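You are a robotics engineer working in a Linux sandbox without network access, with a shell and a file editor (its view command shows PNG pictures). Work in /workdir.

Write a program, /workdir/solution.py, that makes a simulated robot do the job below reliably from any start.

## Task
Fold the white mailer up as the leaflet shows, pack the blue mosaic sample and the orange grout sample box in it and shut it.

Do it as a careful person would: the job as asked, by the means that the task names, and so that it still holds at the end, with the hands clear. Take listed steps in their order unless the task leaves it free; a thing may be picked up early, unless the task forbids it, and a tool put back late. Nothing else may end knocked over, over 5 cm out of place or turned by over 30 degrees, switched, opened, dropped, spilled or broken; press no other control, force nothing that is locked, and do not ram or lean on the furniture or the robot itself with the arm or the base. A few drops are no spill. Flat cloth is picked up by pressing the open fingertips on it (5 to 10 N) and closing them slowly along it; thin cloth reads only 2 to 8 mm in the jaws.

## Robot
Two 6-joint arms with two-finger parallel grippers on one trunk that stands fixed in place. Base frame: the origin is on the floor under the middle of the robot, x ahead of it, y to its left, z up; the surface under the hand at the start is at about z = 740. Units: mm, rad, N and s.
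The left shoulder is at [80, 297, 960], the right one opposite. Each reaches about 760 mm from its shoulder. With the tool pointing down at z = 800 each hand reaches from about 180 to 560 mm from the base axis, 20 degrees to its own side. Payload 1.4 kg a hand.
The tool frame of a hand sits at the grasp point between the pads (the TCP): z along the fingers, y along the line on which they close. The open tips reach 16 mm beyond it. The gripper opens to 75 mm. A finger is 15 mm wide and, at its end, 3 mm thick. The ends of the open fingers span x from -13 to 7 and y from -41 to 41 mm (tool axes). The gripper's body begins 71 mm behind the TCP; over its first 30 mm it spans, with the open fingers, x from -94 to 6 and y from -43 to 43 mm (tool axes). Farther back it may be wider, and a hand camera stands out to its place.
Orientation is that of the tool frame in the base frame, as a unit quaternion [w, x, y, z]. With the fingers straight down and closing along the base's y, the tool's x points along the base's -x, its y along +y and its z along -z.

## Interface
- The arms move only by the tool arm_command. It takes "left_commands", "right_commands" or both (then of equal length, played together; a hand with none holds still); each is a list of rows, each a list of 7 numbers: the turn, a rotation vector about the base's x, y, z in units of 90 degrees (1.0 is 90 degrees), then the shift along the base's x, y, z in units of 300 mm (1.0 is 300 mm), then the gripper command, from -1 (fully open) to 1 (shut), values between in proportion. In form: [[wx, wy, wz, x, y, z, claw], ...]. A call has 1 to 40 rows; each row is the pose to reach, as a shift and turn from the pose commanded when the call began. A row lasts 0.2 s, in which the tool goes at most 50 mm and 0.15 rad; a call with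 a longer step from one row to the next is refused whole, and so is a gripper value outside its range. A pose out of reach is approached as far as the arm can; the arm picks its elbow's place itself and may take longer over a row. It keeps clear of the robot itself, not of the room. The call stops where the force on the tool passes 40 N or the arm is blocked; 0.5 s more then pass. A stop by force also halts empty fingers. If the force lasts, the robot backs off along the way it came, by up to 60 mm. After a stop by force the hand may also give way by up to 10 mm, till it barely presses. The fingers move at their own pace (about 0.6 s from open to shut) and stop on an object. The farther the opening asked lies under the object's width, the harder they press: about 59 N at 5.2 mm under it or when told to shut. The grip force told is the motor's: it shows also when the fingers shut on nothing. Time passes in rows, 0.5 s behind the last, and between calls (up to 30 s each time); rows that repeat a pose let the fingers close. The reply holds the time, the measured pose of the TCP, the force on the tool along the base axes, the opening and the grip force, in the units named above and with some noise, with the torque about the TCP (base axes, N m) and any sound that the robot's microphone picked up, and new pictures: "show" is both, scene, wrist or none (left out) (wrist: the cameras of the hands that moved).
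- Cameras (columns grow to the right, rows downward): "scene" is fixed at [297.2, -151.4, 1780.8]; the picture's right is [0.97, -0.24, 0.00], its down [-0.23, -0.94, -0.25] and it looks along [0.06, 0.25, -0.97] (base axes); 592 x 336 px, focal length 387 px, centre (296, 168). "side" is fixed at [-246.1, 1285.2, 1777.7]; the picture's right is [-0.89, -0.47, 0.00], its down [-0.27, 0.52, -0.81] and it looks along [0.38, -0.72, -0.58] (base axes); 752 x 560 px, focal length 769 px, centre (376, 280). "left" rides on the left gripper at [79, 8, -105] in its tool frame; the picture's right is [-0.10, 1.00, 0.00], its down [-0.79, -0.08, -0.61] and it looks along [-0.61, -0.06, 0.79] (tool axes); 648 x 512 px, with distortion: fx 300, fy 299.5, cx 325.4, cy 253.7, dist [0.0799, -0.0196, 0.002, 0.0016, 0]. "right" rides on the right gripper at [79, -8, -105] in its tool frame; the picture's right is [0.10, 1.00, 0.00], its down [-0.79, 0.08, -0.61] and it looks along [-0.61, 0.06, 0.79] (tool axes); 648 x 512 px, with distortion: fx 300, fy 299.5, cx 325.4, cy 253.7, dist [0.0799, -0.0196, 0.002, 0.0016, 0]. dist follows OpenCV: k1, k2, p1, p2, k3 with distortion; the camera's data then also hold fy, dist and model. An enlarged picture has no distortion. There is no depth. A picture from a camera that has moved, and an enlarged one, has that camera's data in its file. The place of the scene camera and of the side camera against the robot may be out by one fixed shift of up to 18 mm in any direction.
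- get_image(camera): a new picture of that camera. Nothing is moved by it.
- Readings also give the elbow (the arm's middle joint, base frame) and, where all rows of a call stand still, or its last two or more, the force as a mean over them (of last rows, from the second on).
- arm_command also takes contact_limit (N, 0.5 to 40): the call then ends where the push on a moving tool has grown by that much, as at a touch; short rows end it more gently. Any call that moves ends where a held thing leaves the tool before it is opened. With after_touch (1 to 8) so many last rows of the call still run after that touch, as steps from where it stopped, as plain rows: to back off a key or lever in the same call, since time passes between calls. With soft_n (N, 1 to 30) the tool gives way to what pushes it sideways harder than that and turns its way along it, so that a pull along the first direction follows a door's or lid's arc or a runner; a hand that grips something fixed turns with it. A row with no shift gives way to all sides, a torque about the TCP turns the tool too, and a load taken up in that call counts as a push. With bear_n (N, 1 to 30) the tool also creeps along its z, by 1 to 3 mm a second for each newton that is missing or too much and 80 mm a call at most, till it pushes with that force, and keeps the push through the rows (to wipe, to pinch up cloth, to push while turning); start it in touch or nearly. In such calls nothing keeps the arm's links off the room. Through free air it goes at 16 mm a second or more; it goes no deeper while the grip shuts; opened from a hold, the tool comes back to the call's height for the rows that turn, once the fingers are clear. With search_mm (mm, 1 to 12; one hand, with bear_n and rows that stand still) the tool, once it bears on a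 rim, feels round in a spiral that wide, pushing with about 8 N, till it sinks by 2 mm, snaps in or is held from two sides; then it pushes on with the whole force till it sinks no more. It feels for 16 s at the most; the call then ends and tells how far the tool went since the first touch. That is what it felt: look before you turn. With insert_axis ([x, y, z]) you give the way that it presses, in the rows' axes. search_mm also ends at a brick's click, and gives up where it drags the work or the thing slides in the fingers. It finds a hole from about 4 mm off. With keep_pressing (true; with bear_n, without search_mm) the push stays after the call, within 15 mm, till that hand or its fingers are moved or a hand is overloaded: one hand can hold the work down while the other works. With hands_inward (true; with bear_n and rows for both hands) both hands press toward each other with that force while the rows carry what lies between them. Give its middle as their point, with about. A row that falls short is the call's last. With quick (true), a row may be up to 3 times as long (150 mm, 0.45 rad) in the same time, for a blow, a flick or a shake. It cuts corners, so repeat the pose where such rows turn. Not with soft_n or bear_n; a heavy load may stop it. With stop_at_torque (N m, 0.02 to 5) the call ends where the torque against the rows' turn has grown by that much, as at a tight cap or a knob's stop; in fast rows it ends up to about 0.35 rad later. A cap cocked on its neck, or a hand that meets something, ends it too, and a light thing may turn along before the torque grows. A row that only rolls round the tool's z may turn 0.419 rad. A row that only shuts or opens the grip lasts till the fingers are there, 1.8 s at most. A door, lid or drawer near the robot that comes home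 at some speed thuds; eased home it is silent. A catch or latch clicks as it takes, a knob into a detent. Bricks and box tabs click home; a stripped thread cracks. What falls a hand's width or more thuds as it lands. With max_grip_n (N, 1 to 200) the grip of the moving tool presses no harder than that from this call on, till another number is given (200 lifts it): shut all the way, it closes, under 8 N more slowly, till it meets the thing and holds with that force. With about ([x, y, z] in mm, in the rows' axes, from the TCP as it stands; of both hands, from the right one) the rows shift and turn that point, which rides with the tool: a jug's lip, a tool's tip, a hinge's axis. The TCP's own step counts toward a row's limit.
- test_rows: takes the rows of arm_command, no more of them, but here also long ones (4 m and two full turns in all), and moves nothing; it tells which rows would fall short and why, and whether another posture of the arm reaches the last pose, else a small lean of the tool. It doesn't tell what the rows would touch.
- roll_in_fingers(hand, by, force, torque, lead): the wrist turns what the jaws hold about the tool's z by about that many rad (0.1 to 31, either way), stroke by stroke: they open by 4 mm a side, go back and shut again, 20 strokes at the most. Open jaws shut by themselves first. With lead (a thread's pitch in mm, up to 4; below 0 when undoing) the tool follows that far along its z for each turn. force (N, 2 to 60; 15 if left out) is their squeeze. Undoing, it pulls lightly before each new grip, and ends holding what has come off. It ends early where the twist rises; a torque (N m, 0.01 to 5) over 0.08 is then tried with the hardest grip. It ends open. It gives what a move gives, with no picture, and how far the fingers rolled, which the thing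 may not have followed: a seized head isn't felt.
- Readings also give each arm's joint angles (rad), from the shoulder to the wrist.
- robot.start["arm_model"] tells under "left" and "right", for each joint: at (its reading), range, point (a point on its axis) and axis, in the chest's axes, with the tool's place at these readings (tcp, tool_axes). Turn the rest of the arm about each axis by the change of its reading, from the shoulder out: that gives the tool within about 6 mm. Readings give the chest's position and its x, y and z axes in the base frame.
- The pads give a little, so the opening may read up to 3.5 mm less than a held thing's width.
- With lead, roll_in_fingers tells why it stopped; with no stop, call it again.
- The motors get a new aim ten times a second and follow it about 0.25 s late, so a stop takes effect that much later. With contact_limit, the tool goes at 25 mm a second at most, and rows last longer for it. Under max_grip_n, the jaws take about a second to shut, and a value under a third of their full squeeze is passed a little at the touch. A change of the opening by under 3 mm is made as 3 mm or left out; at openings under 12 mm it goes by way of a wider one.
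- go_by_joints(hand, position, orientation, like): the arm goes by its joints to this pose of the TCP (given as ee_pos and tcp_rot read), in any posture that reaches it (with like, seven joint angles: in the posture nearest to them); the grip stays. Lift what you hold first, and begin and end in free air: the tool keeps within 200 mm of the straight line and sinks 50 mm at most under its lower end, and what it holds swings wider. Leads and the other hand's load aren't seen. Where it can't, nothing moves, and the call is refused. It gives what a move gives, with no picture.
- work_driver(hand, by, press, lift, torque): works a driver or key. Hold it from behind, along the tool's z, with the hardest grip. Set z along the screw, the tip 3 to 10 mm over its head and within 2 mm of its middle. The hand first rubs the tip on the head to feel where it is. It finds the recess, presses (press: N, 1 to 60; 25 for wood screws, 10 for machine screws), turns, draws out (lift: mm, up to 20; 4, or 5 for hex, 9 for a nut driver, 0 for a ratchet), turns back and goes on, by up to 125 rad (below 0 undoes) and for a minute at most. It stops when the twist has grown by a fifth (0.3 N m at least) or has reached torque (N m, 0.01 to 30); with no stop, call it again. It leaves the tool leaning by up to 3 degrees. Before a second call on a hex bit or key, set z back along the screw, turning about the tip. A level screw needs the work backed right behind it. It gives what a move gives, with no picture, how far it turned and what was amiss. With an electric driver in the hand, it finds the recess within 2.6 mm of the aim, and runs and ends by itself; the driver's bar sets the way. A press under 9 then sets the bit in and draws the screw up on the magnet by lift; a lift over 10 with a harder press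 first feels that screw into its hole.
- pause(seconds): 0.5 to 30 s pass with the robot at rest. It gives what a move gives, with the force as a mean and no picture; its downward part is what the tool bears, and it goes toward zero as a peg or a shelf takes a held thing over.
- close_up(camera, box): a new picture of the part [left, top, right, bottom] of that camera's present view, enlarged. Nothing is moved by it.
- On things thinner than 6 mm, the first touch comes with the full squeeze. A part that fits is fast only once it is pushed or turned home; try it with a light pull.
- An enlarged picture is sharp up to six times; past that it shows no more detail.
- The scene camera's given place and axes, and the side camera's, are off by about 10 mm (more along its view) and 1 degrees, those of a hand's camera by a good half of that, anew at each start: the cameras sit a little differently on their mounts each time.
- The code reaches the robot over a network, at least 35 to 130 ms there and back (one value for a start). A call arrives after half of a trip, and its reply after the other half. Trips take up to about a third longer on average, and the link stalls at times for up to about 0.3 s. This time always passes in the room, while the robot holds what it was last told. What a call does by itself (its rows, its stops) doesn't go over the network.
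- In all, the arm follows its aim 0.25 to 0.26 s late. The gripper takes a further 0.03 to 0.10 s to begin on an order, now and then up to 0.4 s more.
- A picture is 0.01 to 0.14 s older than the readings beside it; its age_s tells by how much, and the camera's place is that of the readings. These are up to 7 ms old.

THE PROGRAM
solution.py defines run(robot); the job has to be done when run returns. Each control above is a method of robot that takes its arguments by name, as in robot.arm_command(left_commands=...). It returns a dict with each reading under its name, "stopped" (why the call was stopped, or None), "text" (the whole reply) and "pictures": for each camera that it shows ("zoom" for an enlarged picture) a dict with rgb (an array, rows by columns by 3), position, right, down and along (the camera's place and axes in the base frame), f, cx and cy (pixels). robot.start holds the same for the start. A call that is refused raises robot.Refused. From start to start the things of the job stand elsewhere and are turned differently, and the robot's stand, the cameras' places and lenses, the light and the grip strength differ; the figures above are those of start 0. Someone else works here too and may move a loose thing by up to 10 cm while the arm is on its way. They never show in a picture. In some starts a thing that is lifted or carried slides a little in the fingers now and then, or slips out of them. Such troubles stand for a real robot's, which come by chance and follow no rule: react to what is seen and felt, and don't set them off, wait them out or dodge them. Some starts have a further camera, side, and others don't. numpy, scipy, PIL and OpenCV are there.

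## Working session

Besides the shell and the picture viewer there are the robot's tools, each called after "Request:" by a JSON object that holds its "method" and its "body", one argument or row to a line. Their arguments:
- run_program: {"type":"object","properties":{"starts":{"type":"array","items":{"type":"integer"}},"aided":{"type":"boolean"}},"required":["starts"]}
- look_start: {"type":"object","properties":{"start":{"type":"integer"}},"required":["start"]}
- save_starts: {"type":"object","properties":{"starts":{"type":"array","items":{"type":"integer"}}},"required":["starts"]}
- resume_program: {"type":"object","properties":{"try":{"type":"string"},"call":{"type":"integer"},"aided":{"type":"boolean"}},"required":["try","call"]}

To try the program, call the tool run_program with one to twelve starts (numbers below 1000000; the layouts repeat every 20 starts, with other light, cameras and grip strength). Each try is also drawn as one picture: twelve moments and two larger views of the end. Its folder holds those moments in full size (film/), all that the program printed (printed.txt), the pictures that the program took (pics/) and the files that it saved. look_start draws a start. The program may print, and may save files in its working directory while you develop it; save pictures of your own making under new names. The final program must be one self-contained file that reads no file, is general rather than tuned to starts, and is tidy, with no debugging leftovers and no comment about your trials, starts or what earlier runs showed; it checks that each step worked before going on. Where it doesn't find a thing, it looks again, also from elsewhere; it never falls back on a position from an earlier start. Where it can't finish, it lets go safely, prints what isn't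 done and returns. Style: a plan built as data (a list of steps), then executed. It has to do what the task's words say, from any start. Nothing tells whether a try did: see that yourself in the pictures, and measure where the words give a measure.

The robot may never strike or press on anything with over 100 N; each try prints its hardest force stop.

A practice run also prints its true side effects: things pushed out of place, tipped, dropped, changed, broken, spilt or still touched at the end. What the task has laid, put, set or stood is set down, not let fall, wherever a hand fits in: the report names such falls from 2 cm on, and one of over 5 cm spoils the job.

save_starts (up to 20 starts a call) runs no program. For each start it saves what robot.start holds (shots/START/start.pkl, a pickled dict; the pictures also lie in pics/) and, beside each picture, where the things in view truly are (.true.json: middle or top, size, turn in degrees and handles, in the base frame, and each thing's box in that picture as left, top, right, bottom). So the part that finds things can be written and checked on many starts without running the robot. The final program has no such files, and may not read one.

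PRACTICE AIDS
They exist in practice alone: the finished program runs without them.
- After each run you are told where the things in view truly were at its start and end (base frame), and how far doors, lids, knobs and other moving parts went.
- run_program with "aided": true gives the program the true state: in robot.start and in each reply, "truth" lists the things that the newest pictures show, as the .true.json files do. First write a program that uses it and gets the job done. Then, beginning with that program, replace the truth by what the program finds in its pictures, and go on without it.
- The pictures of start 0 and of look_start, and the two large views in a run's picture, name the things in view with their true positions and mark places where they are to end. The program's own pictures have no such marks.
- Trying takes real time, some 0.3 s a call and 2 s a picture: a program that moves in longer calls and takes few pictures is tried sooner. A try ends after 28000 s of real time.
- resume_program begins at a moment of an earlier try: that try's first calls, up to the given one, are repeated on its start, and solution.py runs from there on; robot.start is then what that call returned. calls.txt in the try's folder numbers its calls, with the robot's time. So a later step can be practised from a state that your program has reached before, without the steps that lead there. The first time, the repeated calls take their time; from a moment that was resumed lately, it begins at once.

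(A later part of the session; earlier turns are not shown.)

```bash
cd /workdir/dev; cat pl.py sv.py /tmp/ed.py; cat dry3.py; cat ../runs/076_start37/out.txt | cut -c1-220
```

```text
# offline planning on the current code: exec(open('pl.py').read())
exec(''.join(open('/workdir/dev/'+f).read() for f in('core.py','vis.py','rig.py','calib.py','box.py','see.py','job.py','eyes.py','folds.py','close.py','draw.py')))
import pickle
np.set_printoptions(precision=1,suppress=True,linewidth=200)
class _F: start=pickle.load(open('/workdir/shots/3/start.pkl','rb'))
g=Bench(_F); g.leaflet=640
def bal(side,tip,R,jaws):
    q=g.hands[side].posture(tip,R); return g.balls(side,q,jaws) if slack(q)>=0 else None
def worst(side,poses,touch=(),other=None,floor=-1e9):
    w=(1e9,'')
    for p in poses:
        w=min(w,g.margin(side,*p,touch,other))
        if w[0]<floor: break
    return round(float(w[0]),1),w[1]
def pic(m,arms,az=150,el=28,text='',**k):
    return draw(m,{s:(g.hands[s].posture(t,R),j) for s,(t,R,j) in arms.items()},az,el,text=text,**k)
sh=lambda n:n.replace('left ','l ').replace('right ','r ')[:10]
def best(side,opts,poses,touch,other=None):
    b=(-999,'',None)
    for o in opts:
        r=worst(side,poses(*o),touch,other,b[0])
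        if r[0]>b[0]: b=(*r,o)
    return b
E4=lambda e,sides=('left','right'):{a+' '+b+' ear':e for a in sides for b in('front','back')}
# sv.py files... : overlay of saved look/spot pickles -> /tmp/m.png
exec(open('/workdir/dev/pl.py').read())
import sys
def load(f):
    d=pickle.load(open(f,'rb')); d['V']=[View({**p,'rgb':cv2.imdecode(p['rgb'],1)},e,a,b,w) for p,e,a,b,w in d['views']]; return d
def overlay(v,shape,state,size=400):
    local,owner,n=shape.rims(v,state); uv=v.pixels(shape.places(state[None],local,owner)[0])
    c=(uv.min(0)+uv.max(0))/2 if len(uv) else v.size/2; r=max(60,np.ptp(uv,axis=0).max()*0.7) if len(uv) else 200; k=size/2/r
    im=cv2.warpAffine(v.pic['rgb'],np.array([[k,0,size/2-k*(c[0]-.5)],[0,k,size/2-k*(c[1]-.5)]]),(size,size),flags=cv2.INTER_CUBIC)
    for p in (uv-c)*k+size/2: cv2.circle(im,(int(p[0]),int(p[1])),1,(255,0,255),-1)
    return im
if __name__=='__main__' and len(sys.argv)>1:
    ims=[]
    for f in sys.argv[1:]:
        d=load(f); sh=SAMPLES[d['name']] if 'name' in d else BLANK
        if 'name' in d: sh.screen=mailer_of(d['mailer'])
        ims+=[overlay(v,sh,d['state']) for v in d['V']]
    ims+=[ims[0]*0]*(-len(ims)%3); cv2.imwrite('/tmp/m.png',np.vstack([np.hstack(ims[i:i+3]) for i in range(0,len(ims),3)])[...,::-1])
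def sub(f,a,b,n=1):
    s=open(f).read(); assert s.count(a)>=1,(f,a); s=s.replace(a,b) if n==0 else s.replace(a,b,n); open(f,'w').write(s)
def between(f,a,b,new):
    s=open(f).read(); i=s.index(a); j=s.index(b,i+1) if b else len(s); open(f,'w').write(s[:i]+new+s[j:])
# dry run of solution.py on an ideal robot. dry3.py [-v] [layout numbers]
import sys,os,importlib.util,numpy as np,time,pickle,json,glob,inspect
D='/tmp/dry%d'%os.getpid(); os.makedirs(D,exist_ok=True); os.chdir(D)
sp=importlib.util.spec_from_file_location('solution','/workdir/solution.py'); S=importlib.util.module_from_spec(sp); sp.loader.exec_module(S); S.MOCK=True
class Fake:
    start={}; Refused=KeyError
    def __getattr__(s,n): return lambda **k: {'text':'','stopped':None,'pictures':{}}
GAP={'raise_wall':55,'take_wall':2.5,'clamp':9,'roll_side':9,'seat_side':9,'pick':48,'take_flap':2.5,'take_side':9,'hold_side':9,'bend_back_wall':2.5}
def send(g,aims,**o):
    g.n+=1; n=max(map(len,aims.values())); last={s:h.aim for s,h in g.hands.items()}; wp=wh=99; g.now=getattr(g,'now',0)+.6
    for k in range(n):
        nxt={s:(aims[s][min(k,len(aims[s])-1)][0] if s in aims else last[s]) for s in last}
        g.now+=.2*max(S.rows_between(s,last[s],nxt[s]) for s in aims)
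        m=1+int(max(np.abs(nxt[s]-last[s]).max() for s in last)/0.08)
        for t in np.arange(1,m+1)/m:
            B={s:S.arm_balls(s,last[s]+t*(nxt[s]-last[s]),g.hands[s].gap) for s in last}; a,b=B.values()
            wp=min(wp,min((S.block_distance(B[s][:,:3],(-100,-450,795),(160,450,860))-B[s][:,3]).min() for s in aims))
            wh=min(wh,(S.cdist(a[:,:3],b[:,:3])-a[:,None,3]-b[None,:,3]).min())
        last=nxt
    if wp<15 or wh<12: S.print('!! step',g.k,'platform %.0f hands %.0f'%(wp,wh))
    for s,a in aims.items():
        h=g.hands[s]; was=h.jaws; h.aim,h.jaws=a[-1]; h.q=h.posture(*h.goal); h.aim=h.q.copy(); who=[f.function for f in inspect.stack(0)]
        if h.jaws>0: h.gap=h.jaws; h.grip=12*('pinch_ear' in who and h.jaws<66)
        elif was>0 or 'roll_side' in who or 'clamp' in who: h.gap=0 if 'fly' in who or 'pin_floor' in who or ('roll_side' in who and was<=0 and h.gap==0) else next((v for k,v in GAP.items() if k in who),0); h.grip=50
S.Dev.clicks=property(lambda s:2*s.n,lambda s,v:0)
def touch(g,side,way,far,*a,**k):
    h=g.hands[side]; g.move({side:[(h.goal[0]+way*min(far,6),None)]}); return True
def look(g,expect=(),*a,**k):
    g.mailer=(g.feel() if g.held else g.mailer).but(expect)
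    if g.held: g.carry(*g.held[:2])
def calibrate(g,_):
    T={t['name']:t for t in g.robot.start['truth']}; m=T['white mailer']; g.mailer=S.Mailer((*m['centre'][:2],m['yaw']+90)); g.leaflet=max(g.mailer.at(319,y,0)[0] for y in(-80,80)); g.corrections={'scene':0}
    for s in S.SHOULDER: g.park(s)
    for s in S.SHOULDER: g.fly(s,*S.pose_over_blank(g,s),75); g.park(s)
def seek(g,side,name,middle):
    t={t['name']:t for t in g.robot.start['truth']}[name]; g.vantage(side,middle,lambda v:-np.linalg.norm((v.eye-middle)[:2]),340); g.samples[name]=S.vec(*t['centre'][:2],t['yaw'],752)
S.Rig.send=send; S.Rig.touch=touch; S.Bench.look=look; S.Bench.seek_sample=seek; S.Bench.spot_sample=lambda g,side,name,prior:prior.copy(); S.Bench.wrist_view=lambda g,s:None
S.PLAN[0]=S.PLAN[0]._replace(action=calibrate); S.Dev.save=lambda s:0; S.ATTEMPTS=1
if '-v' not in sys.argv: S.Dev.note=lambda *a:0
for n in [int(a) for a in sys.argv[1:] if a[0]!='-'] or [3]:
    if os.path.exists('out.txt'): os.remove('out.txt')
    F=Fake(); F.start=pickle.load(open(f'/workdir/shots/{n}/start.pkl','rb'))
    F.start['truth']=[t for f in glob.glob(f'/workdir/shots/{n}/pics/*.true.json') for t in json.load(open(f))['things']]
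    t=time.time(); S.run(F); o=open('out.txt').read() if os.path.exists('out.txt') else ''
    if '-v' in sys.argv: print(o)
    else:
        ch=[];k=0
        for l in o.split('\n'):
            if l.startswith('STEP'): k=l.split()[1]
            elif l.startswith('   choose'):
                c=l.split()
                if int(c[2])<8: ch.append(k+':'+c[2]+''.join(c[3:5])[2:9].strip("',("))
            elif l: ch.append('['+l+']')
        print(n,'%.0fs'%(time.time()-t),' '.join(dict.fromkeys(ch)))
STEP 0 find the flat mailer call 0
find the flat mailer: the blank has been moved
find the flat mailer: the blank has been moved
find the flat mailer: the blank has been moved
find the flat mailer: the blank has been moved
FAILED 0
159    T end (array([8.5, 2.4, 1.3]), 0) 
END 0 t=233 cpu 18
```

```bash
cd /workdir/dev; cat see.py; ls ../runs/076_start37/pics | head -60; head -30 ../runs/076_start37/calls.txt | cut -c1-150
```

```text
# ---------------------------------------------------------------- seeing

NAMES = list(PANELS)


def turns(axis, degrees):
    return Rotation.from_rotvec(np.outer(np.radians(degrees), axis)).as_matrix()


def branch(name):
    """The panels that turn with this one."""
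    return [NAMES.index(name)] + [k for child in NAMES if PANELS[child][0] == name for k in branch(child)]


def slot(name):
    """Where a crease's angle stands in the mailer's state."""
    return NAMES.index(name) + 2


def state_of(mailer):
    return np.r_[mailer.place, [mailer.angles[name] for name in NAMES[1:]]]


def mailer_of(state):
    return Mailer(state[:3], zip(NAMES[1:], state[3:]))


def grid(state, ranges):
    """States round this one; ranges maps an index of the state to (reach, step)."""
    axes = [step * np.arange(-int(reach / step), int(reach / step) + 1) for reach, step in ranges.values()]
    states = np.tile(state, (math.prod(map(len, axes)), 1))
    states[:, list(ranges)] += np.stack(np.meshgrid(*axes), -1).reshape(len(states), -1)
    return states


class View:
    """A picture, where it was taken from (give or take doubt mm), and the balls that hide things in it."""

    def __init__(self, pic, eye, axes, balls, doubt):
        self.pic, self.eye, self.axes, self.doubt, self.cache = pic, eye, axes, doubt, {}
        self.size = vec(*pic["rgb"].shape[1::-1])
        balls = balls[np.linalg.norm(balls[:, :3] - eye, axis=1) > balls[:, 3] + 12]
        self.centres, self.radii = balls[:, :3] - eye, balls[:, 3]

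    def pixels(self, points):
        return project(self.pic, (points - self.eye) @ self.axes)

    def shows(self, points):
        ways = points - self.eye
        far, uv = np.linalg.norm(ways, axis=1)[:, None], self.pixels(points)
        along = ways / far @ self.centres.T
        hidden = (along > 0) & (along < far + self.radii) & ((self.centres ** 2).sum(1) - along ** 2 < self.radii ** 2)
        return ~hidden.any(1) & (ways @ self.axes[:, 2] > 25) & (uv > 5).all(1) & (uv < self.size - 5).all(1)

    def normals(self, points, along, outward):
        uv = self.pixels(points)
        n = (self.pixels(points + along) - uv)[:, ::-1] * [1, -1]
        return n * (np.sign(((self.pixels(points + outward) - uv) * n).sum(1)) / (np.linalg.norm(n, axis=1) + 1e-9))[:, None]

    def slopes(self, tint):
        """The gradient of a mix of the colours' logarithms; shading cancels in it."""
        if tint not in self.cache:
            mix = np.log(cv2.GaussianBlur(self.pic["rgb"].astype(np.float32), (0, 0), 0.8) + 10) @ np.float32(tint)
            self.cache[tint] = cv2.Sobel(mix, -1, 1, 0) / 8, cv2.Sobel(mix, -1, 0, 1) / 8
        return self.cache[tint]

    def steps(self, tint, uv, n):
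        gx, gy = (sample(g, uv) for g in self.slopes(tint))
        return gx * n[..., 0] + gy * n[..., 1] - 1.2 * np.abs(gx * n[..., 1] - gy * n[..., 0])

    def step_maps(self, tint, radius):
        """For 16 directions: how clear a step lies within radius of each pixel, from 0 to 255."""
        if (tint, radius) not in self.cache:
            if radius:
                disc = cv2.getStructuringElement(cv2.MORPH_ELLIPSE, (2 * radius + 1,) * 2)
                maps = [cv2.blur(cv2.dilate(m, disc), (radius | 1,) * 2) for m in self.step_maps(tint, 0)]
            else:
                (gx, gy), ways = self.slopes(tint), [(cosd(a), sind(a)) for a in np.arange(0, 360, 22.5)]
                maps = [np.clip((gx * c + gy * s - np.abs(gx * s - gy * c) - 0.012) * 7000, 0, 255).astype(np.uint8) for c, s in ways]
            self.cache[tint, radius] = np.array(maps)
        return self.cache[tint, radius]

    def support(self, tint, uv, n, radius):
        sector = np.round(np.arctan2(n[..., 1], n[..., 0]) * 8 / math.pi).astype(int) % 16
        u, v = (np.clip(uv[..., i], 0, self.size[i] - 1).astype(int) for i in (0, 1))
        return self.step_maps(tint, int(np.clip(round(radius), 1, 30)))[sector, v, u] / 255


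class Shape:
    """A thing whose rims show as steps of colour. Its state begins with x, y and heading."""
    tint, parts = (1, 0, -1), 1

    def places(self, states, local, owner):
        R, t = self.posed(states)
        points = np.empty((len(states), len(local), 3))
        for k in np.unique(owner):
            points[:, owner == k] = local[owner == k] @ R[:, k].transpose(0, 2, 1) + t[:, k, None]
        return points

    def scores(self, views, state, states, slop, parts=None):
        """How well each of the states, which lie round state, explains the views; slop is in mm."""
        total = np.zeros(len(states))
        for view in views:
            local, owner, n = self.rims(view, state)
            mine = np.flatnonzero(np.isin(owner, range(self.parts) if parts is None else parts))
            stride = len(mine) * len(states) // 1500000 + 1
            local, owner, n = (a[mine[::stride]] for a in (local, owner, n))
            if len(local):
                scale = view.pic["f"] / np.median((self.places(state[None], local, owner)[0] - view.eye) @ view.axes[:, 2])
                uv = view.pixels(self.places(states, local, owner))
                total += stride * (view.support(self.tint, uv, n, scale * math.hypot(slop, 0.6 * view.doubt)) - 0.35).sum(1)
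        return total

    def leverage(self, view, state):
        """The rim points' pixels, normals and parts, and how far they move with each part of the state and a shift of the camera."""
        local, owner, n = self.rims(view, state)
        points = self.places(state + 0.05 * np.vstack([np.zeros(len(state)), np.eye(len(state))]), local, owner)
        uv = view.pixels(np.concatenate([points, points[0] + 0.05 * np.eye(3)[:, None]]))
        return uv[0], n, owner, ((uv[1:] - uv[0]) * n).sum(2).T / 0.05

    @staticmethod
    def information(view, J, weights):
        """What weighted rim points tell of the state, with the camera's own error taken out."""
        H = J.T @ (J * weights[:, None])
        gain = np.linalg.solve(H[-3:, -3:] + np.eye(3) / view.doubt ** 2, H[-3:, :-3]).T
        return H[:-3, :-3] - gain @ H[-3:, :-3], gain

    def refine(self, views, prior, spread, state):
        """Fits the state to the nearest steps."""
        shifts = np.zeros((len(views), 3))
        for reach in (6, 4, 3, 2.5, 2):
            H, g, counts, parts = np.diag(spread ** -2.0), (prior - state) / spread ** 2, np.zeros((2, self.parts)), []
            for view, shift in zip(views, shifts):
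                uv, n, owner, J = self.leverage(view, state)
                s = (J[:, -3:] @ shift)[:, None] + np.arange(-reach, reach + 0.01, 0.5)
                steps = view.steps(self.tint, uv[:, None] + s[..., None] * n[:, None], n[:, None])
                rows, k = np.arange(len(s)), np.argmax(np.minimum(steps, 0.06 + 0.2 * steps) * (1 - 0.4 * np.linspace(-1, 1, s.shape[1]) ** 2), 1)
                inside, k = (k > 0) & (k < s.shape[1] - 1), np.clip(k, 1, s.shape[1] - 2)
                a, b, c = (steps[rows, k + i] for i in (-1, 0, 1))
                miss = s[rows, k] + 0.5 * np.clip(0.5 * (a - c) / np.minimum(a - 2 * b + c, -1e-4), -1, 1)
                found = inside * np.clip((b - 0.012) / 0.02, 0, 1) / (1 + ((miss - J[:, -3:] @ shift) / (0.6 * reach)) ** 4)
                weights = found / 1.5 ** 2
                part, gain = self.information(view, J, weights)
                pull = J.T @ (weights * miss)
                H, g = H + part, g + pull[:-3] - gain @ pull[-3:]
                counts += [np.bincount(owner, w, self.parts) for w in (None, found)]
                parts.append((J, weights, miss))
            change = np.linalg.solve(H, g)
            state = state + change
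            for view, shift, (J, weights, miss) in zip(views, shifts, parts):
                K = J[:, -3:] * weights[:, None]
                shift[:] = np.linalg.solve(K.T @ J[:, -3:] + np.eye(3) / view.doubt ** 2, K.T @ (miss - J[:, :-3] @ change))
        return Fit(state, H, *counts)

    def home_in(self, views, state, reach, turn, parts=None):
        """The best place within reach mm and turn degrees, from coarse to fine."""
        slop = 9
        while slop > 1.5:
            slop = np.clip(reach / 5, 1.5, 8)
            step, best = math.degrees(slop / self.radius), []
            for middle in grid(state, {2: (turn + 8, 16) if turn > 8 else (0, 1)}):
                states = grid(middle, {0: (reach, slop), 1: (reach, slop), 2: (min(turn, 8), min(step, 8))})
                merit = self.scores(views, middle, states, 0.8 * slop, parts) - 4 * ((states - state) ** 2)[:, :2].sum(1) / reach ** 2
                best.append((merit.max(), tuple(states[np.argmax(merit)])))
            state, reach, turn = vec(*max(best)[1]), 1.5 * slop, 1.5 * step
        return state


class Fit:
    """A fitted state, its information, and for each part how many rim points were sought and found."""

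    def __init__(self, state, information, sought, found):
        self.state, self.information, self.sought, self.found = state, information, sought, found
        self.doubt, self.merit = np.sqrt(np.diag(np.linalg.inv(information))), (found - 0.35 * sought).sum()

    def seen(self, parts=slice(None), least=8, share=0.45):
        return self.found[parts].sum() >= max(least, share * self.sought[parts].sum())


def rim_points():
    """Points round each panel on the flat blank: x, y, outward normal, panel, and whether they lie on a crease."""
    rows = []
    for k, (name, (_, _, _, outline)) in enumerate(PANELS.items()):
        creases = [(vec(*p), vec(*way)) for other, (parent, p, way, _) in PANELS.items() if parent and name in (other, parent)]
        for a, b, n in zip(np.array(outline, float), np.roll(outline, -1, 0), BORDERS[name][0]):
            count = int(np.linalg.norm(b - a) / 6)
            bent = any(abs((a - p) @ way) + abs((b - p) @ way) < 0.1 for p, way in creases)
            for x, y in (a + (b - a) * (i + 0.5) / count for i in range(count)):
                notch, tab = x < -126 and abs(y) < 11, abs(y) > 233 and 20 < abs(x) < 47
                if not (notch or tab or name.endswith("top") or name == "floor"):
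                    rows.append((x, y, *n, k, bent))
    slots = product((-42, -34, -26, 26, 34, 42), (1, -1), ((99, -1), (94.6, 1)))
    return np.array(rows + [(x, s * y, 0, s * n, 0, False) for x, s, (y, n) in slots], float)


class Card(Shape):
    """The mailer: white faces against the warmer table and their own brown cut edges."""
    parts, radius = len(NAMES), 170
    rim = rim_points()
    fences = np.array([np.resize(np.column_stack(BORDERS[name]), (7, 3)) for name in NAMES])

    def posed(self, states):
        R, t = [turns(UP, states[:, 2])], [np.column_stack([states[:, :2], np.full(len(states), TABLE)])]
        for name in NAMES[1:]:
            parent, point, way, _ = PANELS[name]
            R0, t0, hinge, angles = R[NAMES.index(parent)], t[NAMES.index(parent)], vec(*point, 1.5), states[:, slot(name)]
            R.append(R0 @ turns(cross(vec(*way, 0), UP), angles if np.ptp(angles) else angles[:1]))
            t.append(t0 + R0 @ hinge - R[-1] @ hinge)
        return np.stack(R, 1), np.stack(t, 1)

    def first_hits(self, R, t, eye, points, own=-1):
        """For rays from the eye through the points: where (1 at the point) each first meets a panel other than its own."""
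        E, Q = np.einsum("pi,pij->pj", eye - t, R)[:, None], (points - t[:, None]) @ R
        share = (1.5 - E[..., 2]) / (Q[..., 2] - E[..., 2] + 1e-9)
        spot = E[..., :2] + share[..., None] * (Q - E)[..., :2]
        within = (spot @ self.fences[..., :2].transpose(0, 2, 1) - self.fences[:, None, :, 2]).max(2) < 0.8
        return np.where(within & (share > 0) & (np.arange(self.parts)[:, None] != own), share, np.inf).min(0)

    def rims(self, view, state):
        """The rim points that should show a step: their places in their panels' frames, their panels, their normals in the picture."""
        (R,), (t,) = self.posed(state[None])
        owner, bent = self.rim[:, 4].astype(int), self.rim[:, 5] > 0
        F, shift = R[owner], t[owner]
        inner = np.einsum("ni,ni->n", view.eye - shift, F[:, :, 2]) > 1.5
        local = np.column_stack([self.rim[:, :2] + 1.5 * self.rim[:, 2:4] * bent[:, None], CARD * inner])
        points, outward = np.einsum("nij,nj->ni", F, local) + shift, np.einsum("nij,nj->ni", F[:, :, :2], self.rim[:, 2:4])
        along, back = np.cross(outward, F[:, :, 2]), view.eye - points
        far, across = np.linalg.norm(back, axis=1), np.cross(along, back)
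        across *= (np.sign((across * outward).sum(1)) / (np.linalg.norm(across, axis=1) + 1e-9))[:, None]
        keep = view.shows(points) & ~(bent & inner) & (np.abs((along * back).sum(1)) < 0.92 * far)
        keep[keep] = self.first_hits(R, t, view.eye, (points - outward)[keep], owner[keep]) > 1 - 1 / far[keep]
        brown = ~bent & ((outward * back).sum(1) > 0.35 * far) | (owner == 0)
        keep[keep] = brown[keep] | np.isinf(self.first_hits(R, t, view.eye, (points + 3 * across)[keep], owner[keep]))
        return local[keep], owner[keep], view.normals(points[keep], along[keep], across[keep])

    def fit(self, views, prior, moved, doubted=()):
        """Seeks the state round the prior: its place by moved mm, the doubted creases widely, the others a little."""
        spread = vec(moved, moved, moved / 3, *[10 if name in doubted else 0.01 if name.endswith(("outer", "top", "inner")) else 2 for name in NAMES[1:]])
        sure = [k for k in range(self.parts) if not any(k in branch(name) for name in doubted)]
        state = self.home_in(views, prior, 2.5 * moved, min(moved * 0.8, 40), sure)
        for share, slop in ((2.5, 3), (0.7, 1.5)):
            for name in sorted({"back", "lid", *doubted}, key=NAMES.index):
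                pair = [slot(n) for n in (name, {"back": "lid", "lid": "flap"}.get(name, name))]
                states = grid(state, {k: (share * spread[k], slop / 2) for k in pair})
                state = states[np.argmax(self.scores(views, state, states, slop, branch(name)) - 1.5 * (((states - prior) / spread) ** 2).sum(1))]
        return self.refine(views, prior, spread, state)

    def sweep(self, views, state, name):
        """The state with that crease at its best angle of all."""
        best = []
        for angle in range(0, 121, 15):
            middle = np.where(np.arange(len(state)) == slot(name), angle, state)
            states = grid(middle, {slot(name): (7.5, 1.5)})
            merit = self.scores(views, middle, states, 2, branch(name))
            best.append((merit.max(), tuple(states[np.argmax(merit)])))
        return vec(*max(best)[1])

    def explain(self, views, prior, moved, doubted):
        """Like fit, but seeks farther for the mailer, or for any panel, that is not where it should be."""
        fit, doubted = self.fit(views, prior, moved, doubted), list(doubted)
        if not fit.seen(least=40, share=0.55):
            other = self.fit(views, prior, 45, doubted)
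            fit = other if other.merit > fit.merit + 15 else fit
        for k, name in enumerate(NAMES):
            if k and (fit.sought[k] >= 8 or name in doubted) and not fit.seen([k], 5, 0.4):
                other = self.fit(views, self.sweep(views, fit.state, name), 3, doubted + [name])
                if other.merit > fit.merit + 6 and other.seen(branch(name)):
                    fit, doubted = other, doubted + [name]
        return fit


BLANK = Card()


class Block(Shape):
    """A sample, known by the outline of its coloured part; its state ends with the height of its foot."""
    radius, screen = 55, None

    def __init__(self, size, coloured, tint, grip, weight, across):
        self.size, self.tint, self.grip, self.weight, self.across = vec(*size), tint, grip, weight, across
        rows = []
        for k, i, j in product(range(3), (1, -1), (1, -1)):
            along, a, b = np.roll(np.eye(3), -k, 0) * [[1], [i], [j]]
            for s in np.arange(3.5, coloured[k] - 3, 4):
                rows.append([(a + b - along - UP) * coloured / 2 + size[2] * UP + s * along, along, a, b])
        self.rim = np.array(rows)

    def posed(self, states):
        return turns(UP, states[:, 2])[:, None], states[:, None, [0, 1, 3]]

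    def rims(self, view, state):
        points, along, a, b = (self.rim @ rz(state[2]).T).transpose(1, 0, 2)
        points = points + state[[0, 1, 3]]
        facing = [(face * (view.eye - points)).sum(1) > 0 for face in (a, b)]
        keep = (facing[0] != facing[1]) & view.shows(points)
        if self.screen is not None:
            (R,), (t,) = BLANK.posed(state_of(self.screen)[None])
            keep &= BLANK.first_hits(R, t, view.eye, points) > 1
        return self.rim[keep, 0], np.zeros(keep.sum(), int), view.normals(points[keep], along[keep], (a + b)[keep])

    def fit(self, views, prior, reach, turn):
        state = self.home_in(views, prior, reach, turn)
        states = grid(state, {0: (6, 2), 1: (6, 2), 3: (12, 4)})
        state = states[np.argmax(self.scores(views, state, states, 1.5) - ((states[:, 3] - prior[3]) / 6) ** 2)]
        return self.refine(views, np.r_[state[:3], prior[3]], vec(10, 10, 10, 8), state)

    def search(self, views, middle):
        """The best fit within some 200 mm of that point."""
        tiles = grid(vec(*middle[:2], 0, middle[2]), {0: (130, 130), 1: (130, 130)})
        return max((self.fit(views, tile, 72, 82) for tile in tiles), key=lambda fit: fit.merit)


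SAMPLES = {"blue mosaic sample": Block((105, 50, 17), (100.6, 45.6, 0), (1, 0, -1), grip=30, weight=2.0, across=35),
           "orange grout sample box": Block((90, 46, 18), (90, 46, 18), (-1, 2, -1), grip=9, weight=0.5, across=-35)}


def cover(side, q, gap, margin):
    """Balls that hide what an arm hides."""
    _, _, P, _ = chain(side, q)
    balls = np.vstack([arm_balls(side, q, gap), beads(P[2], P[1], 42, 8)])
    return balls + np.outer(margin + 0.25 * balls[:, 3], (0, 0, 0, 1))
000_left.json
000_left.png
000_right.json
000_right.png
000_scene.json
000_scene.png
000_side.json
000_side.png
004_zoom.json
004_zoom.png
005_zoom.json
005_zoom.png
008_zoom.json
008_zoom.png
009_right.json
009_right.png
011_zoom.json
011_zoom.png
012_right.json
012_right.png
014_zoom.json
014_zoom.png
016_right.json
016_right.png
018_zoom.json
018_zoom.png
019_right.json
019_right.png
022_zoom.json
022_zoom.png
023_right.json
023_right.png
025_zoom.json
025_zoom.png
026_right.json
026_right.png
029_zoom.json
029_zoom.png
030_right.json
030_right.png
032_zoom.json
032_zoom.png
033_right.json
033_right.png
037_zoom.json
037_zoom.png
038_left.json
038_left.png
041_zoom.json
041_zoom.png
042_left.json
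042_left.png
044_zoom.json
044_zoom.png
045_left.json
045_left.png
047_zoom.json
047_zoom.png
048_left.json
048_left.png
1 3.6 s arm_command
2 6.0 s arm_command
3 6.1 s close_up
4 7.0 s close_up
5 13.9 s arm_command
6 14.0 s close_up
7 14.1 s get_image
8 16.1 s arm_command
9 16.2 s close_up
10 16.3 s get_image
11 18.8 s arm_command
12 18.9 s close_up
13 19.1 s get_image
14 22.4 s arm_command
15 22.5 s close_up
16 22.7 s get_image
17 27.2 s arm_command
18 27.3 s close_up
19 27.5 s get_image
20 29.1 s arm_command
21 29.2 s close_up
22 29.3 s get_image
23 34.1 s arm_command
24 34.2 s close_up
25 34.4 s get_image
26 37.0 s arm_command
27 37.1 s close_up
28 37.2 s get_image
29 44.2 s arm_command
30 47.4 s arm_command
```

```bash
cd /workdir/runs/076_start37; sed -n 30,175p calls.txt | awk '{printf "%s:%s ", $1, substr($4,1,5)}'; echo; ls pics/*.png | tail -75 | xargs -n1 basename | tr '\n' ' '; cat /workdir/dev/mont.py
```

```text
30:arm_c 31:close 32:get_i 33:arm_c 34:close 35:get_i 36:arm_c 37:close 38:get_i 39:arm_c 40:close 41:get_i 42:arm_c 43:close 44:get_i 45:arm_c 46:close 47:get_i 48:arm_c 49:close 50:arm_c 51:close 52:close 53:arm_c 54:close 55:get_i 56:arm_c 57:close 58:get_i 59:arm_c 60:close 61:get_i 62:arm_c 63:close 64:get_i 65:arm_c 66:close 67:get_i 68:arm_c 69:close 70:get_i 71:arm_c 72:close 73:get_i 74:arm_c 75:close 76:get_i 77:arm_c 78:arm_c 79:close 80:get_i 81:arm_c 82:close 83:arm_c 84:close 85:close 86:arm_c 87:close 88:get_i 89:arm_c 90:close 91:get_i 92:arm_c 93:close 94:get_i 95:arm_c 96:close 97:get_i 98:arm_c 99:close 100:get_i 101:arm_c 102:close 103:get_i 104:arm_c 105:close 106:get_i 107:arm_c 108:close 109:get_i 110:arm_c 111:arm_c 112:close 113:get_i 114:arm_c 115:close 116:get_i 117:arm_c 118:close 119:arm_c 120:close 121:close 122:arm_c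 123:close 124:get_i 125:arm_c 126:close 127:get_i 128:arm_c 129:close 130:get_i 131:arm_c 132:close 133:get_i 134:arm_c 135:close 136:get_i 137:arm_c 138:close 139:get_i 140:arm_c 141:close 142:get_i 143:arm_c 144:close 145:get_i 146:arm_c 147:arm_c 148:close 149:get_i 150:arm_c 151:close 152:get_i 153:arm_c 154:close 155:get_i 156:arm_c 157:close 158:arm_c 159:close 
051_zoom.png 052_left.png 055_zoom.png 056_left.png 058_zoom.png 061_zoom.png 062_zoom.png 065_zoom.png 066_right.png 068_zoom.png 069_right.png 072_zoom.png 073_right.png 075_zoom.png 076_right.png 079_zoom.png 080_right.png 083_zoom.png 084_right.png 086_zoom.png 087_right.png 090_zoom.png 091_right.png 095_zoom.png 096_left.png 099_zoom.png 101_zoom.png 102_zoom.png 105_zoom.png 106_right.png 108_zoom.png 109_right.png 111_zoom.png 112_right.png 115_zoom.png 116_right.png 118_zoom.png 119_right.png 121_zoom.png 122_right.png 125_zoom.png 126_right.png 128_zoom.png 129_right.png 133_zoom.png 134_left.png 136_zoom.png 137_left.png 140_zoom.png 142_zoom.png 143_zoom.png 146_zoom.png 147_right.png 149_zoom.png 150_right.png 152_zoom.png 153_right.png 155_zoom.png 156_right.png 159_zoom.png 160_right.png 162_zoom.png 163_right.png 165_zoom.png 166_right.png 169_zoom.png 170_right.png 173_zoom.png 174_left.png 177_zoom.png 178_left.png 180_zoom.png 181_left.png 183_zoom.png 185_zoom.png import sys,cv2,numpy as np,glob
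# mont.py out cols width files...
out,cols,w=sys.argv[1],int(sys.argv[2]),int(sys.argv[3]); ims=[]
for f in sys.argv[4:]:
    im=cv2.imread(f); im=cv2.resize(im,(w,int(im.shape[0]*w/im.shape[1])),interpolation=cv2.INTER_AREA if w<im.shape[1] else cv2.INTER_CUBIC)
    cv2.putText(im,f.split('/')[-1][:-4],(4,14),0,0.45,(0,255,255),1); ims.append(im)
rows=[]
for i in range(0,len(ims),cols):
    r=ims[i:i+cols]; h=max(x.shape[0] for x in r); R=np.zeros((h,w*cols,3),np.uint8)
    for k,x in enumerate(r): R[:x.shape[0],k*w:k*w+w]=x
    rows.append(R)
cv2.imwrite(out,np.vstack(rows))
```

```bash
cd /workdir/runs/076_start37/pics; python3 /workdir/dev/mont.py /tmp/m.png 3 480 005_zoom.png 058_zoom.png 062_zoom.png 099_zoom.png 140_zoom.png 183_zoom.png
```

```text
(no output)
```

View /tmp/m.png

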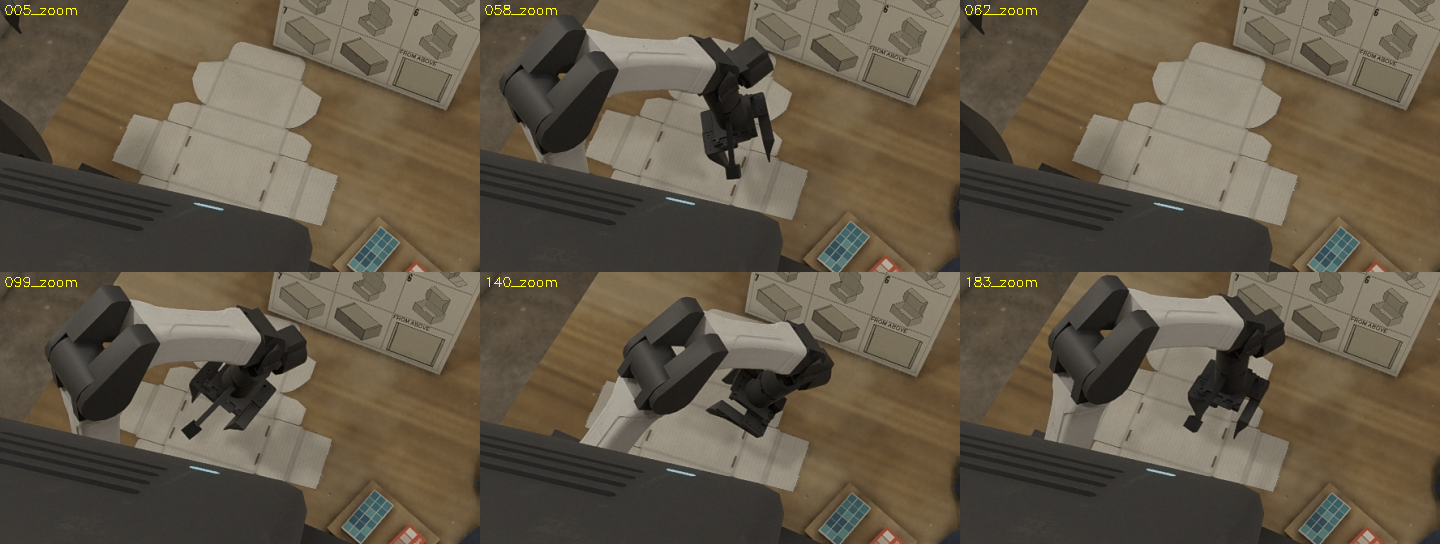

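```bash
cd /workdir/dev; cp *.py bak/; cat > /tmp/t1.py <<'E'
import cv2,numpy as np,glob
ims=[]
for n in list(range(20)):
    f=glob.glob(f'/workdir/shots/{n}/pics/*scene.png')[0]; im=cv2.imread(f)
    v=cv2.GaussianBlur(im.max(2),(0,0),1.5); d=cv2.erode((v<0.42*np.percentile(v,90)).astype(np.uint8),np.ones((5,5)))
    im[d>0]=(255,0,255); ims.append(cv2.resize(im,(370,210),interpolation=cv2.INTER_AREA))
cv2.imwrite('/tmp/m.png',np.vstack([np.hstack(ims[i:i+4]) for i in range(0,20,4)]))
E
python3 /tmp/t1.py
```

```text
(no output)
```

View /tmp/m.png

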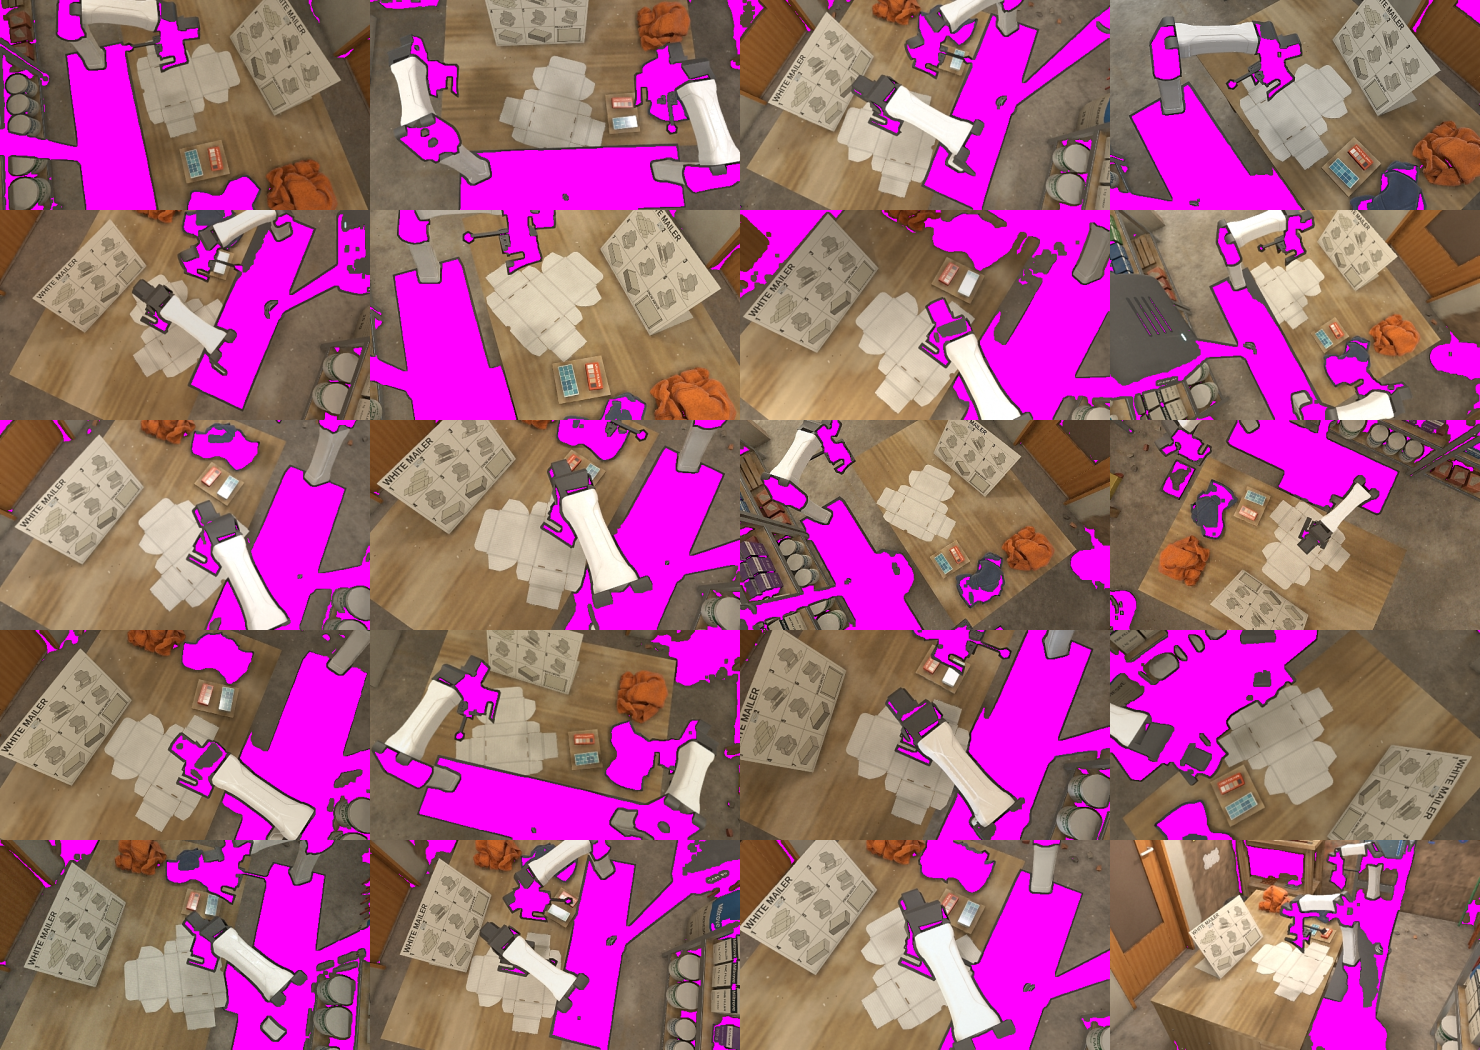

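```bash
cd /workdir/runs; for s in 21 28 24; do echo "=== $s"; awk '/^STEP 25/,/^STEP 26/' 076_start$s/out.txt | cut -c1-200;  awk '/^STEP 27/,/^STEP 30/' 076_start$s/out.txt | cut -c1-200; done
```

```text
=== 21
STEP 25 fold the tuck flap call 546
   choose right 16 ('right wing', (-73, -80, -1))
550    flap grip r tip [ 66.1 -72.8 224.2] err [ 0.3  0.2 -0.3] rot [ 0.   0.2 -0.2] F [-0.6 -0.8 -0.2] rd [-1.9  0.   0.4] gap 2.0 grip 57.5
TEXT 552 ['the left forearm leant on something, up to 13 N']
553    flap r tip [ 68.  -74.2 170.3] err [ 0.6 -1.2  0.2] rot [ 0.2 -1.2 -0.4] F [-1.1 -1.4 -6.7] rd [-2.8 -0.6  6.4] gap 2.0 grip 56.8
554    T flap (array([-1.1, -2.9, -0.3]), 0) B=86.0 Fl=130.2 L=-13.4
561 t=721 look 3 271/379 [398.3 213.8   9.6] err [-1.1  1.1 -0.1] dbt 1.0 L=-1(-1)~1 Fl=75(77)~0 RT=88(93)
STEP 26 bring the wings within reach call 561
STEP 27 steady the lid from the right call 568
   choose right 36 ('reach', (-66, -62, -1))
573    flap grip r tip [ 33.9 -65.8 199.2] err [0.4 0.2 0.3] rot [-0.1  0.1 -0.1] F [ 2.1  1.9 -0.4] rd [ 0.1 -0.5 -0.9] gap 2.0 grip 57.6
STEP 28 let go of the left side call 574
STEP 29 fold the left wing call 577
580 t=752 look 3 204/345 [367.8 111.4   7.6] err [ 0.3  0.7 -0.1] dbt 0.9 RT=88(93) RI=28(?)
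   choose left 20 ('flap', (55, 0))
593    wing l tip [ 57.4  58.4 135.4] err [ 0.3  2.4 -1.1] rot [0.3 0.3 0.4] F [ 0.9 -3.1 -0.9] rd [-1.5  1.4  0.2] gap 19.1 grip 1.1
594    T wing (array([  3. , -11.6,   0.1]), 0) Fl=75.8 LW=145.8
599 t=779 look 3 291/358 [369.2  97.9   7.5] err [-1.6 -1.9 -0.2] dbt 1.0 LW=85(85)~1 RT=88(93) RI=28(87)
fold the left wing: the left wing does not stay in
602 t=783 look 2 196/243 [370.7  98.5   7.5] err [-0.1 -1.3 -0.3] dbt 1.5 RT=88(93) RI=28(87)
604 t=783 look 2 197/244 [370.7  98.5   7.5] err [-0.1 -1.3 -0.2] dbt 1.4 RT=88(93) RI=28(87)
   choose left 21 ('flap', (55, 0))
613    wing l tip [ 57.2  56.8 136.4] err [ 0.1  0.8 -0.2] rot [-0.2  0.7  0.2] F [ 1.7 -2.4 -0.1] rd [-2.7  1.2 -0.4] gap 18.9 grip 0.2
614    T wing (array([0.1, 1.3, 0.2]), 0) LW=159.2
619 t=803 look 3 280/340 [369.5  96.2   7.4] err [-1.3 -2.6 -0.3] dbt 1.0 LW=95(94)~1 RT=88(93) RI=28(87)
STEP 30 steady the lid from the left call 619
=== 28
STEP 25 fold the tuck flap call 513
   choose right 17 ('reach', (-73, -80, -1))
519    flap grip r tip [ 67.2 -73.8 223.8] err [-0.5 -0.8 -0.7] rot [-0.  -0.1  0. ] F [ 0.4  1.2 -0. ] rd [ 0.7  0.5 -0.7] gap 2.1 grip 53.9
TEXT 521 ['the left forearm leant on something, up to 10 N']
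522    flap r tip [ 71.8 -74.1 174.2] err [-0.1 -1.1  4.1] rot [ 0.4 -1.5  0.1] F [-0.4 -0.7 -6.7] rd [-1.8 -0.6  7.4] gap 2.1 grip 54.1
523    T flap (array([ 1.2, -0.4,  0.2]), 0) B=86.4 Fl=127.2 L=-12.2
530 t=752 look 3 297/448 [400.1 209.2   9.8] err [-1.1 -1.8  0. ] dbt 1.2 B=85(89) L=4(-1)~0 Fl=74(75)~1 RT=88(94)
STEP 26 bring the wings within reach call 530
STEP 27 steady the lid from the right call 537
   choose right 34 ('reach', (-66, -62, -1))
543    flap grip r tip [ 35.2 -66.1 198.7] err [-0.7 -0.1 -0.2] rot [0.2 0.1 0.3] F [1.  0.9 0.1] rd [-1.1  0.2  1.2] gap 2.1 grip 54.0
STEP 28 let go of the left side call 544
STEP 29 fold the left wing call 547
550 t=786 look 3 209/394 [370.7 107.4   6.1] err [-1.8 -3.3  0.3] dbt 1.0 RT=88(94)
   choose left 23 ('reach', (55, 0))
563    wing l tip [ 63.8  62.  137.6] err [4.4 6.1 1.1] rot [0.5 0.1 0.8] F [ 1.4 -8.1 -2.7] rd [-2.   5.2  2.1] gap 18.6 grip 0.1
564    T wing (array([ 4.9, -2.7, -1.3]), 0) Fl=75.7 L=-2.3
569 t=814 look 3 310/443 [374.1 104.8   4.9] err [-1.5  0.2 -0.9] dbt 0.9 LW=2(1)~1 RT=88(94) RI=92(85)
fold the left wing: the left wing does not stay in
574 t=822 look 2 243/357 [374.3 103.9   4.7] err [-1.3 -0.7 -1. ] dbt 1.4 RT=88(94) RI=92(85)
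576 t=822 look 2 242/357 [374.4 104.    4.7] err [-1.3 -0.7 -1. ] dbt 1.4 RT=88(94) RI=92(85)
   choose left 18 ('reach', (55, 0))
589    wing l tip [ 62.1  56.3 136.6] err [ 2.2  0.3 -0. ] rot [ 0.3 -0.2 -0.2] F [ 3.3 -3.9 -0.5] rd [-3.6  0.6  1. ] gap 18.6 grip 1.2
590    T wing (array([0.3, 0.7, 1. ]), 0) LW=164.7
595 t=849 look 3 329/453 [373.1 105.    5.2] err [-1.5  0.4 -0.6] dbt 0.9 LW=98(97)~1 RT=88(94) RI=92(85)
STEP 30 steady the lid from the left call 595
=== 24
STEP 25 fold the tuck flap call 460
   choose right 19 ('right wing', (-73, -80, -1))
466    flap grip r tip [ 63.1 -72.3 221.9] err [-1.6  0.7 -2.6] rot [-0.2  0.6  0.1] F [-0.1 -0.5  1.5] rd [-0.3  0.4 -0.2] gap 2.1 grip 50.7
TEXT 468 ['the left forearm leant on something, up to 12 N']
469    flap r tip [ 69.8 -75.7 173.5] err [ 3.3 -2.7  3.3] rot [ 0.1 -1.3 -1.2] F [-1.9 -1.7 -6.4] rd [-2.1 -0.4  8.3] gap 2.1 grip 51.4
470    T flap (array([-2.9, -3.9, -1.6]), 0) B=86.4 Fl=129.2 L=-12.7
476 t=692 look 2 216/294 [396.4 211.6   8.9] err [-0.7  2.1  0.1] dbt 1.1 L=-1(-1)~1 Fl=75(76)~1 RT=88(92)
STEP 26 bring the wings within reach call 476
STEP 27 steady the lid from the right call 481
   choose right 41 ('reach', (-66, -62, -1))
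484    flap grip r tip [ 33.6 -65.6 199.6] err [0.1 0.4 0. ] rot [-0.3  0.1  0.1] F [-1.7 -1.6  1. ] rd [ 0.2  1.5 -0.2] gap 2.1 grip 51.2
STEP 28 let go of the left side call 485
STEP 29 fold the left wing call 488
490 t=721 look 2 154/242 [377.6 106.8   5.5] err [ 4.2 -0.4 -0.2] dbt 1.0 RT=88(92)
   choose left 30 ('reach', (55, -6))
503    wing l tip [ 56.5  57.9 134.7] err [-1.  1. -2.] rot [0.4 0.3 0.1] F [ 1.5 -2.  -0.4] rd [-2.8  1.   0.4] gap 19.1 grip 0.6
504    T wing (array([-4.1, -2.6,  1.2]), 0) LW=164.9
508 t=748 look 2 198/253 [374.3 103.8   7. ] err [1.8 0.7 0.3] dbt 1.1 LW=98(97)~1 RT=88(92) RI=92(88)
STEP 30 steady the lid from the left call 508
```

```bash
cd /workdir/runs; awk '/^STEP 21/,/^STEP 23/' 076_start28/out.txt | cut -c1-230; cat 076_start28/printed.txt | tail -30 | cut -c1-300
```

```text
STEP 21 pack the blue mosaic sample call 411
   choose right 56 ('reach', (-25, 0, 0))
414    spot blue 57/68 [ 346.3 -268.2   82.7  754.7] err [-5.4  1.5 -0.   3.2] 0
421    sample grip r tip [-113.  -357.8   21.5] err [ 1.4 -0.2  0.4] rot [-0.1 -0.3 -0.1] F [-0.1 -0.3  2. ] rd [ 2.1 -0.1 -0.5] gap 49.8 grip 26.8
426 t=600 look 3 257/394 [375.6  99.   12.9] err [-0.1 -0.7  0.1] dbt 0.9 RT=88(94) RI=92(85)
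428    spot blue 55/59 [373.1 137.3  12.7 820.9] err [ 1.9 -0.3 -0.1  1.4] 1
428    over the box {'ahead': np.float64(-8.0), 'over': np.float64(6.5), 'lean': -25} r tip [-3.  37.4 88.7] err [1.  2.4 4.2] rot [ 0.7 -0.3  0.1] F [ 0.  -0.3  0.5] rd [-4.3 -4.1 -1.2] gap 49.8 grip 27.0
429    T over (array([ 0.1,  0.7, -0.1]), 0) 
438    set down r tip [-4.5 34.  12.8] err [-0.5 -1.   3.8] rot [-0.3 -0.1  0. ] F [ 1.3  0.9 -3.5] rd [1.  0.9 3.3] gap 49.8 grip 27.5
441    spot blue 52/58 [384.  135.6  12.8 745.2] err [12.8  2.   0.1  2.7] 0
444 t=618 look 3 261/347 [375.7  98.7  12.6] err [-0.  -0.9 -0.1] dbt 1.0 RT=88(94) RI=92(85)
pack the blue mosaic sample: the blue mosaic sample does not lie in its place
447 t=625 look 2 234/348 [373.9  98.8  12.7] err [-1.8 -0.9 -0.1] dbt 1.4 
451    spot blue 119/124 [371.  131.7  12.6 740.5] err [-0.2 -1.9 -0.2 -2. ] 0
STEP 22 pack the orange grout sample box call 451
   choose right 51 ('samples', (-25, 0, 0))
453    spot oran 66/68 [ 436.3 -281.2   77.4  751.4] err [-3.5  2.3 -0.4 -0.6] 0
458    sample grip r tip [ -26.1 -391.5   17. ] err [-0.2  0.1 -0.8] rot [ 0.4 -0.2 -0.1] F [ 0.1  0.1 -0.6] rd [1.3 0.1 1.8] gap 45.2 grip 12.8
TEXT 459 ['stopped in row 2 (right hand): the held thing left the tool; the commanded pose is now the measured one']
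pack the orange grout sample box: the arm was stopped: stopped in row 2 (right hand): the held thing left the tool; the commanded pose is now the measured one
464 t=656 look 2 254/316 [373.9  98.9  12.7] err [-1.7 -0.8 -0.1] dbt 1.4 
468    spot oran 168/176 [ 436.4 -288.    79.1  751.4] err [-3.5 -1.5 -0.6 -0.6] 0
   choose right 56 ('samples', (-25, 0, 0))
470    spot oran 66/68 [ 435.8 -283.5   79.4  751.2] err [-4.1  3.  -0.4 -0.8] 0
475    sample grip r tip [ -25.8 -394.7   19.2] err [ 1.  -0.8  1.5] rot [-0.   0.1 -0.1] F [ 0.   0.1 -0. ] rd [-1.2 -0.4  1.2] gap 45.6 grip 5.0
480 t=678 look 3 278/404 [376.4  98.8  12.6] err [ 0.7 -0.8 -0.2] dbt 0.9 RT=88(94) RI=92(85)
482    spot oran 45/47 [387.6  65.5  12.7 818.7] err [ 2.5 -1.3 -1.  -0.3] 1
482    over the box {'ahead': np.float64(-8.0), 'over': np.float64(6.5), 'lean': -25} r tip [ -4.3 -35.2  85. ] err [-0.3 -0.2  0.5] rot [ 0.1  0.1 -0.1] F [ 0.1 -0.1 -0.5] rd [-3.8 -2.1 -0.1] gap 45.6 grip 5.7
483    T over (array([-0.7,  0.8,  0.2]), 0) 
491    set down r tip [ -6.3 -35.3   9.3] err [-2.3 -0.3  0.3] rot [-0.1  0.3  0.1] F [ 1.4  0.5 -3.6] rd [0.6 0.1 2.6] gap 45.6 grip 5.4
494    spot oran 47/50 [383.5  64.8  12.9 746.6] err [-0.7 -1.   0.1  3.6] 0
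497 t=694 look 3 251/381 [375.5  98.7  12.6] err [-0.2 -1.  -0.1] dbt 1.0 RT=88(94) RI=92(85)
STEP 23 hold the left side call 497
```

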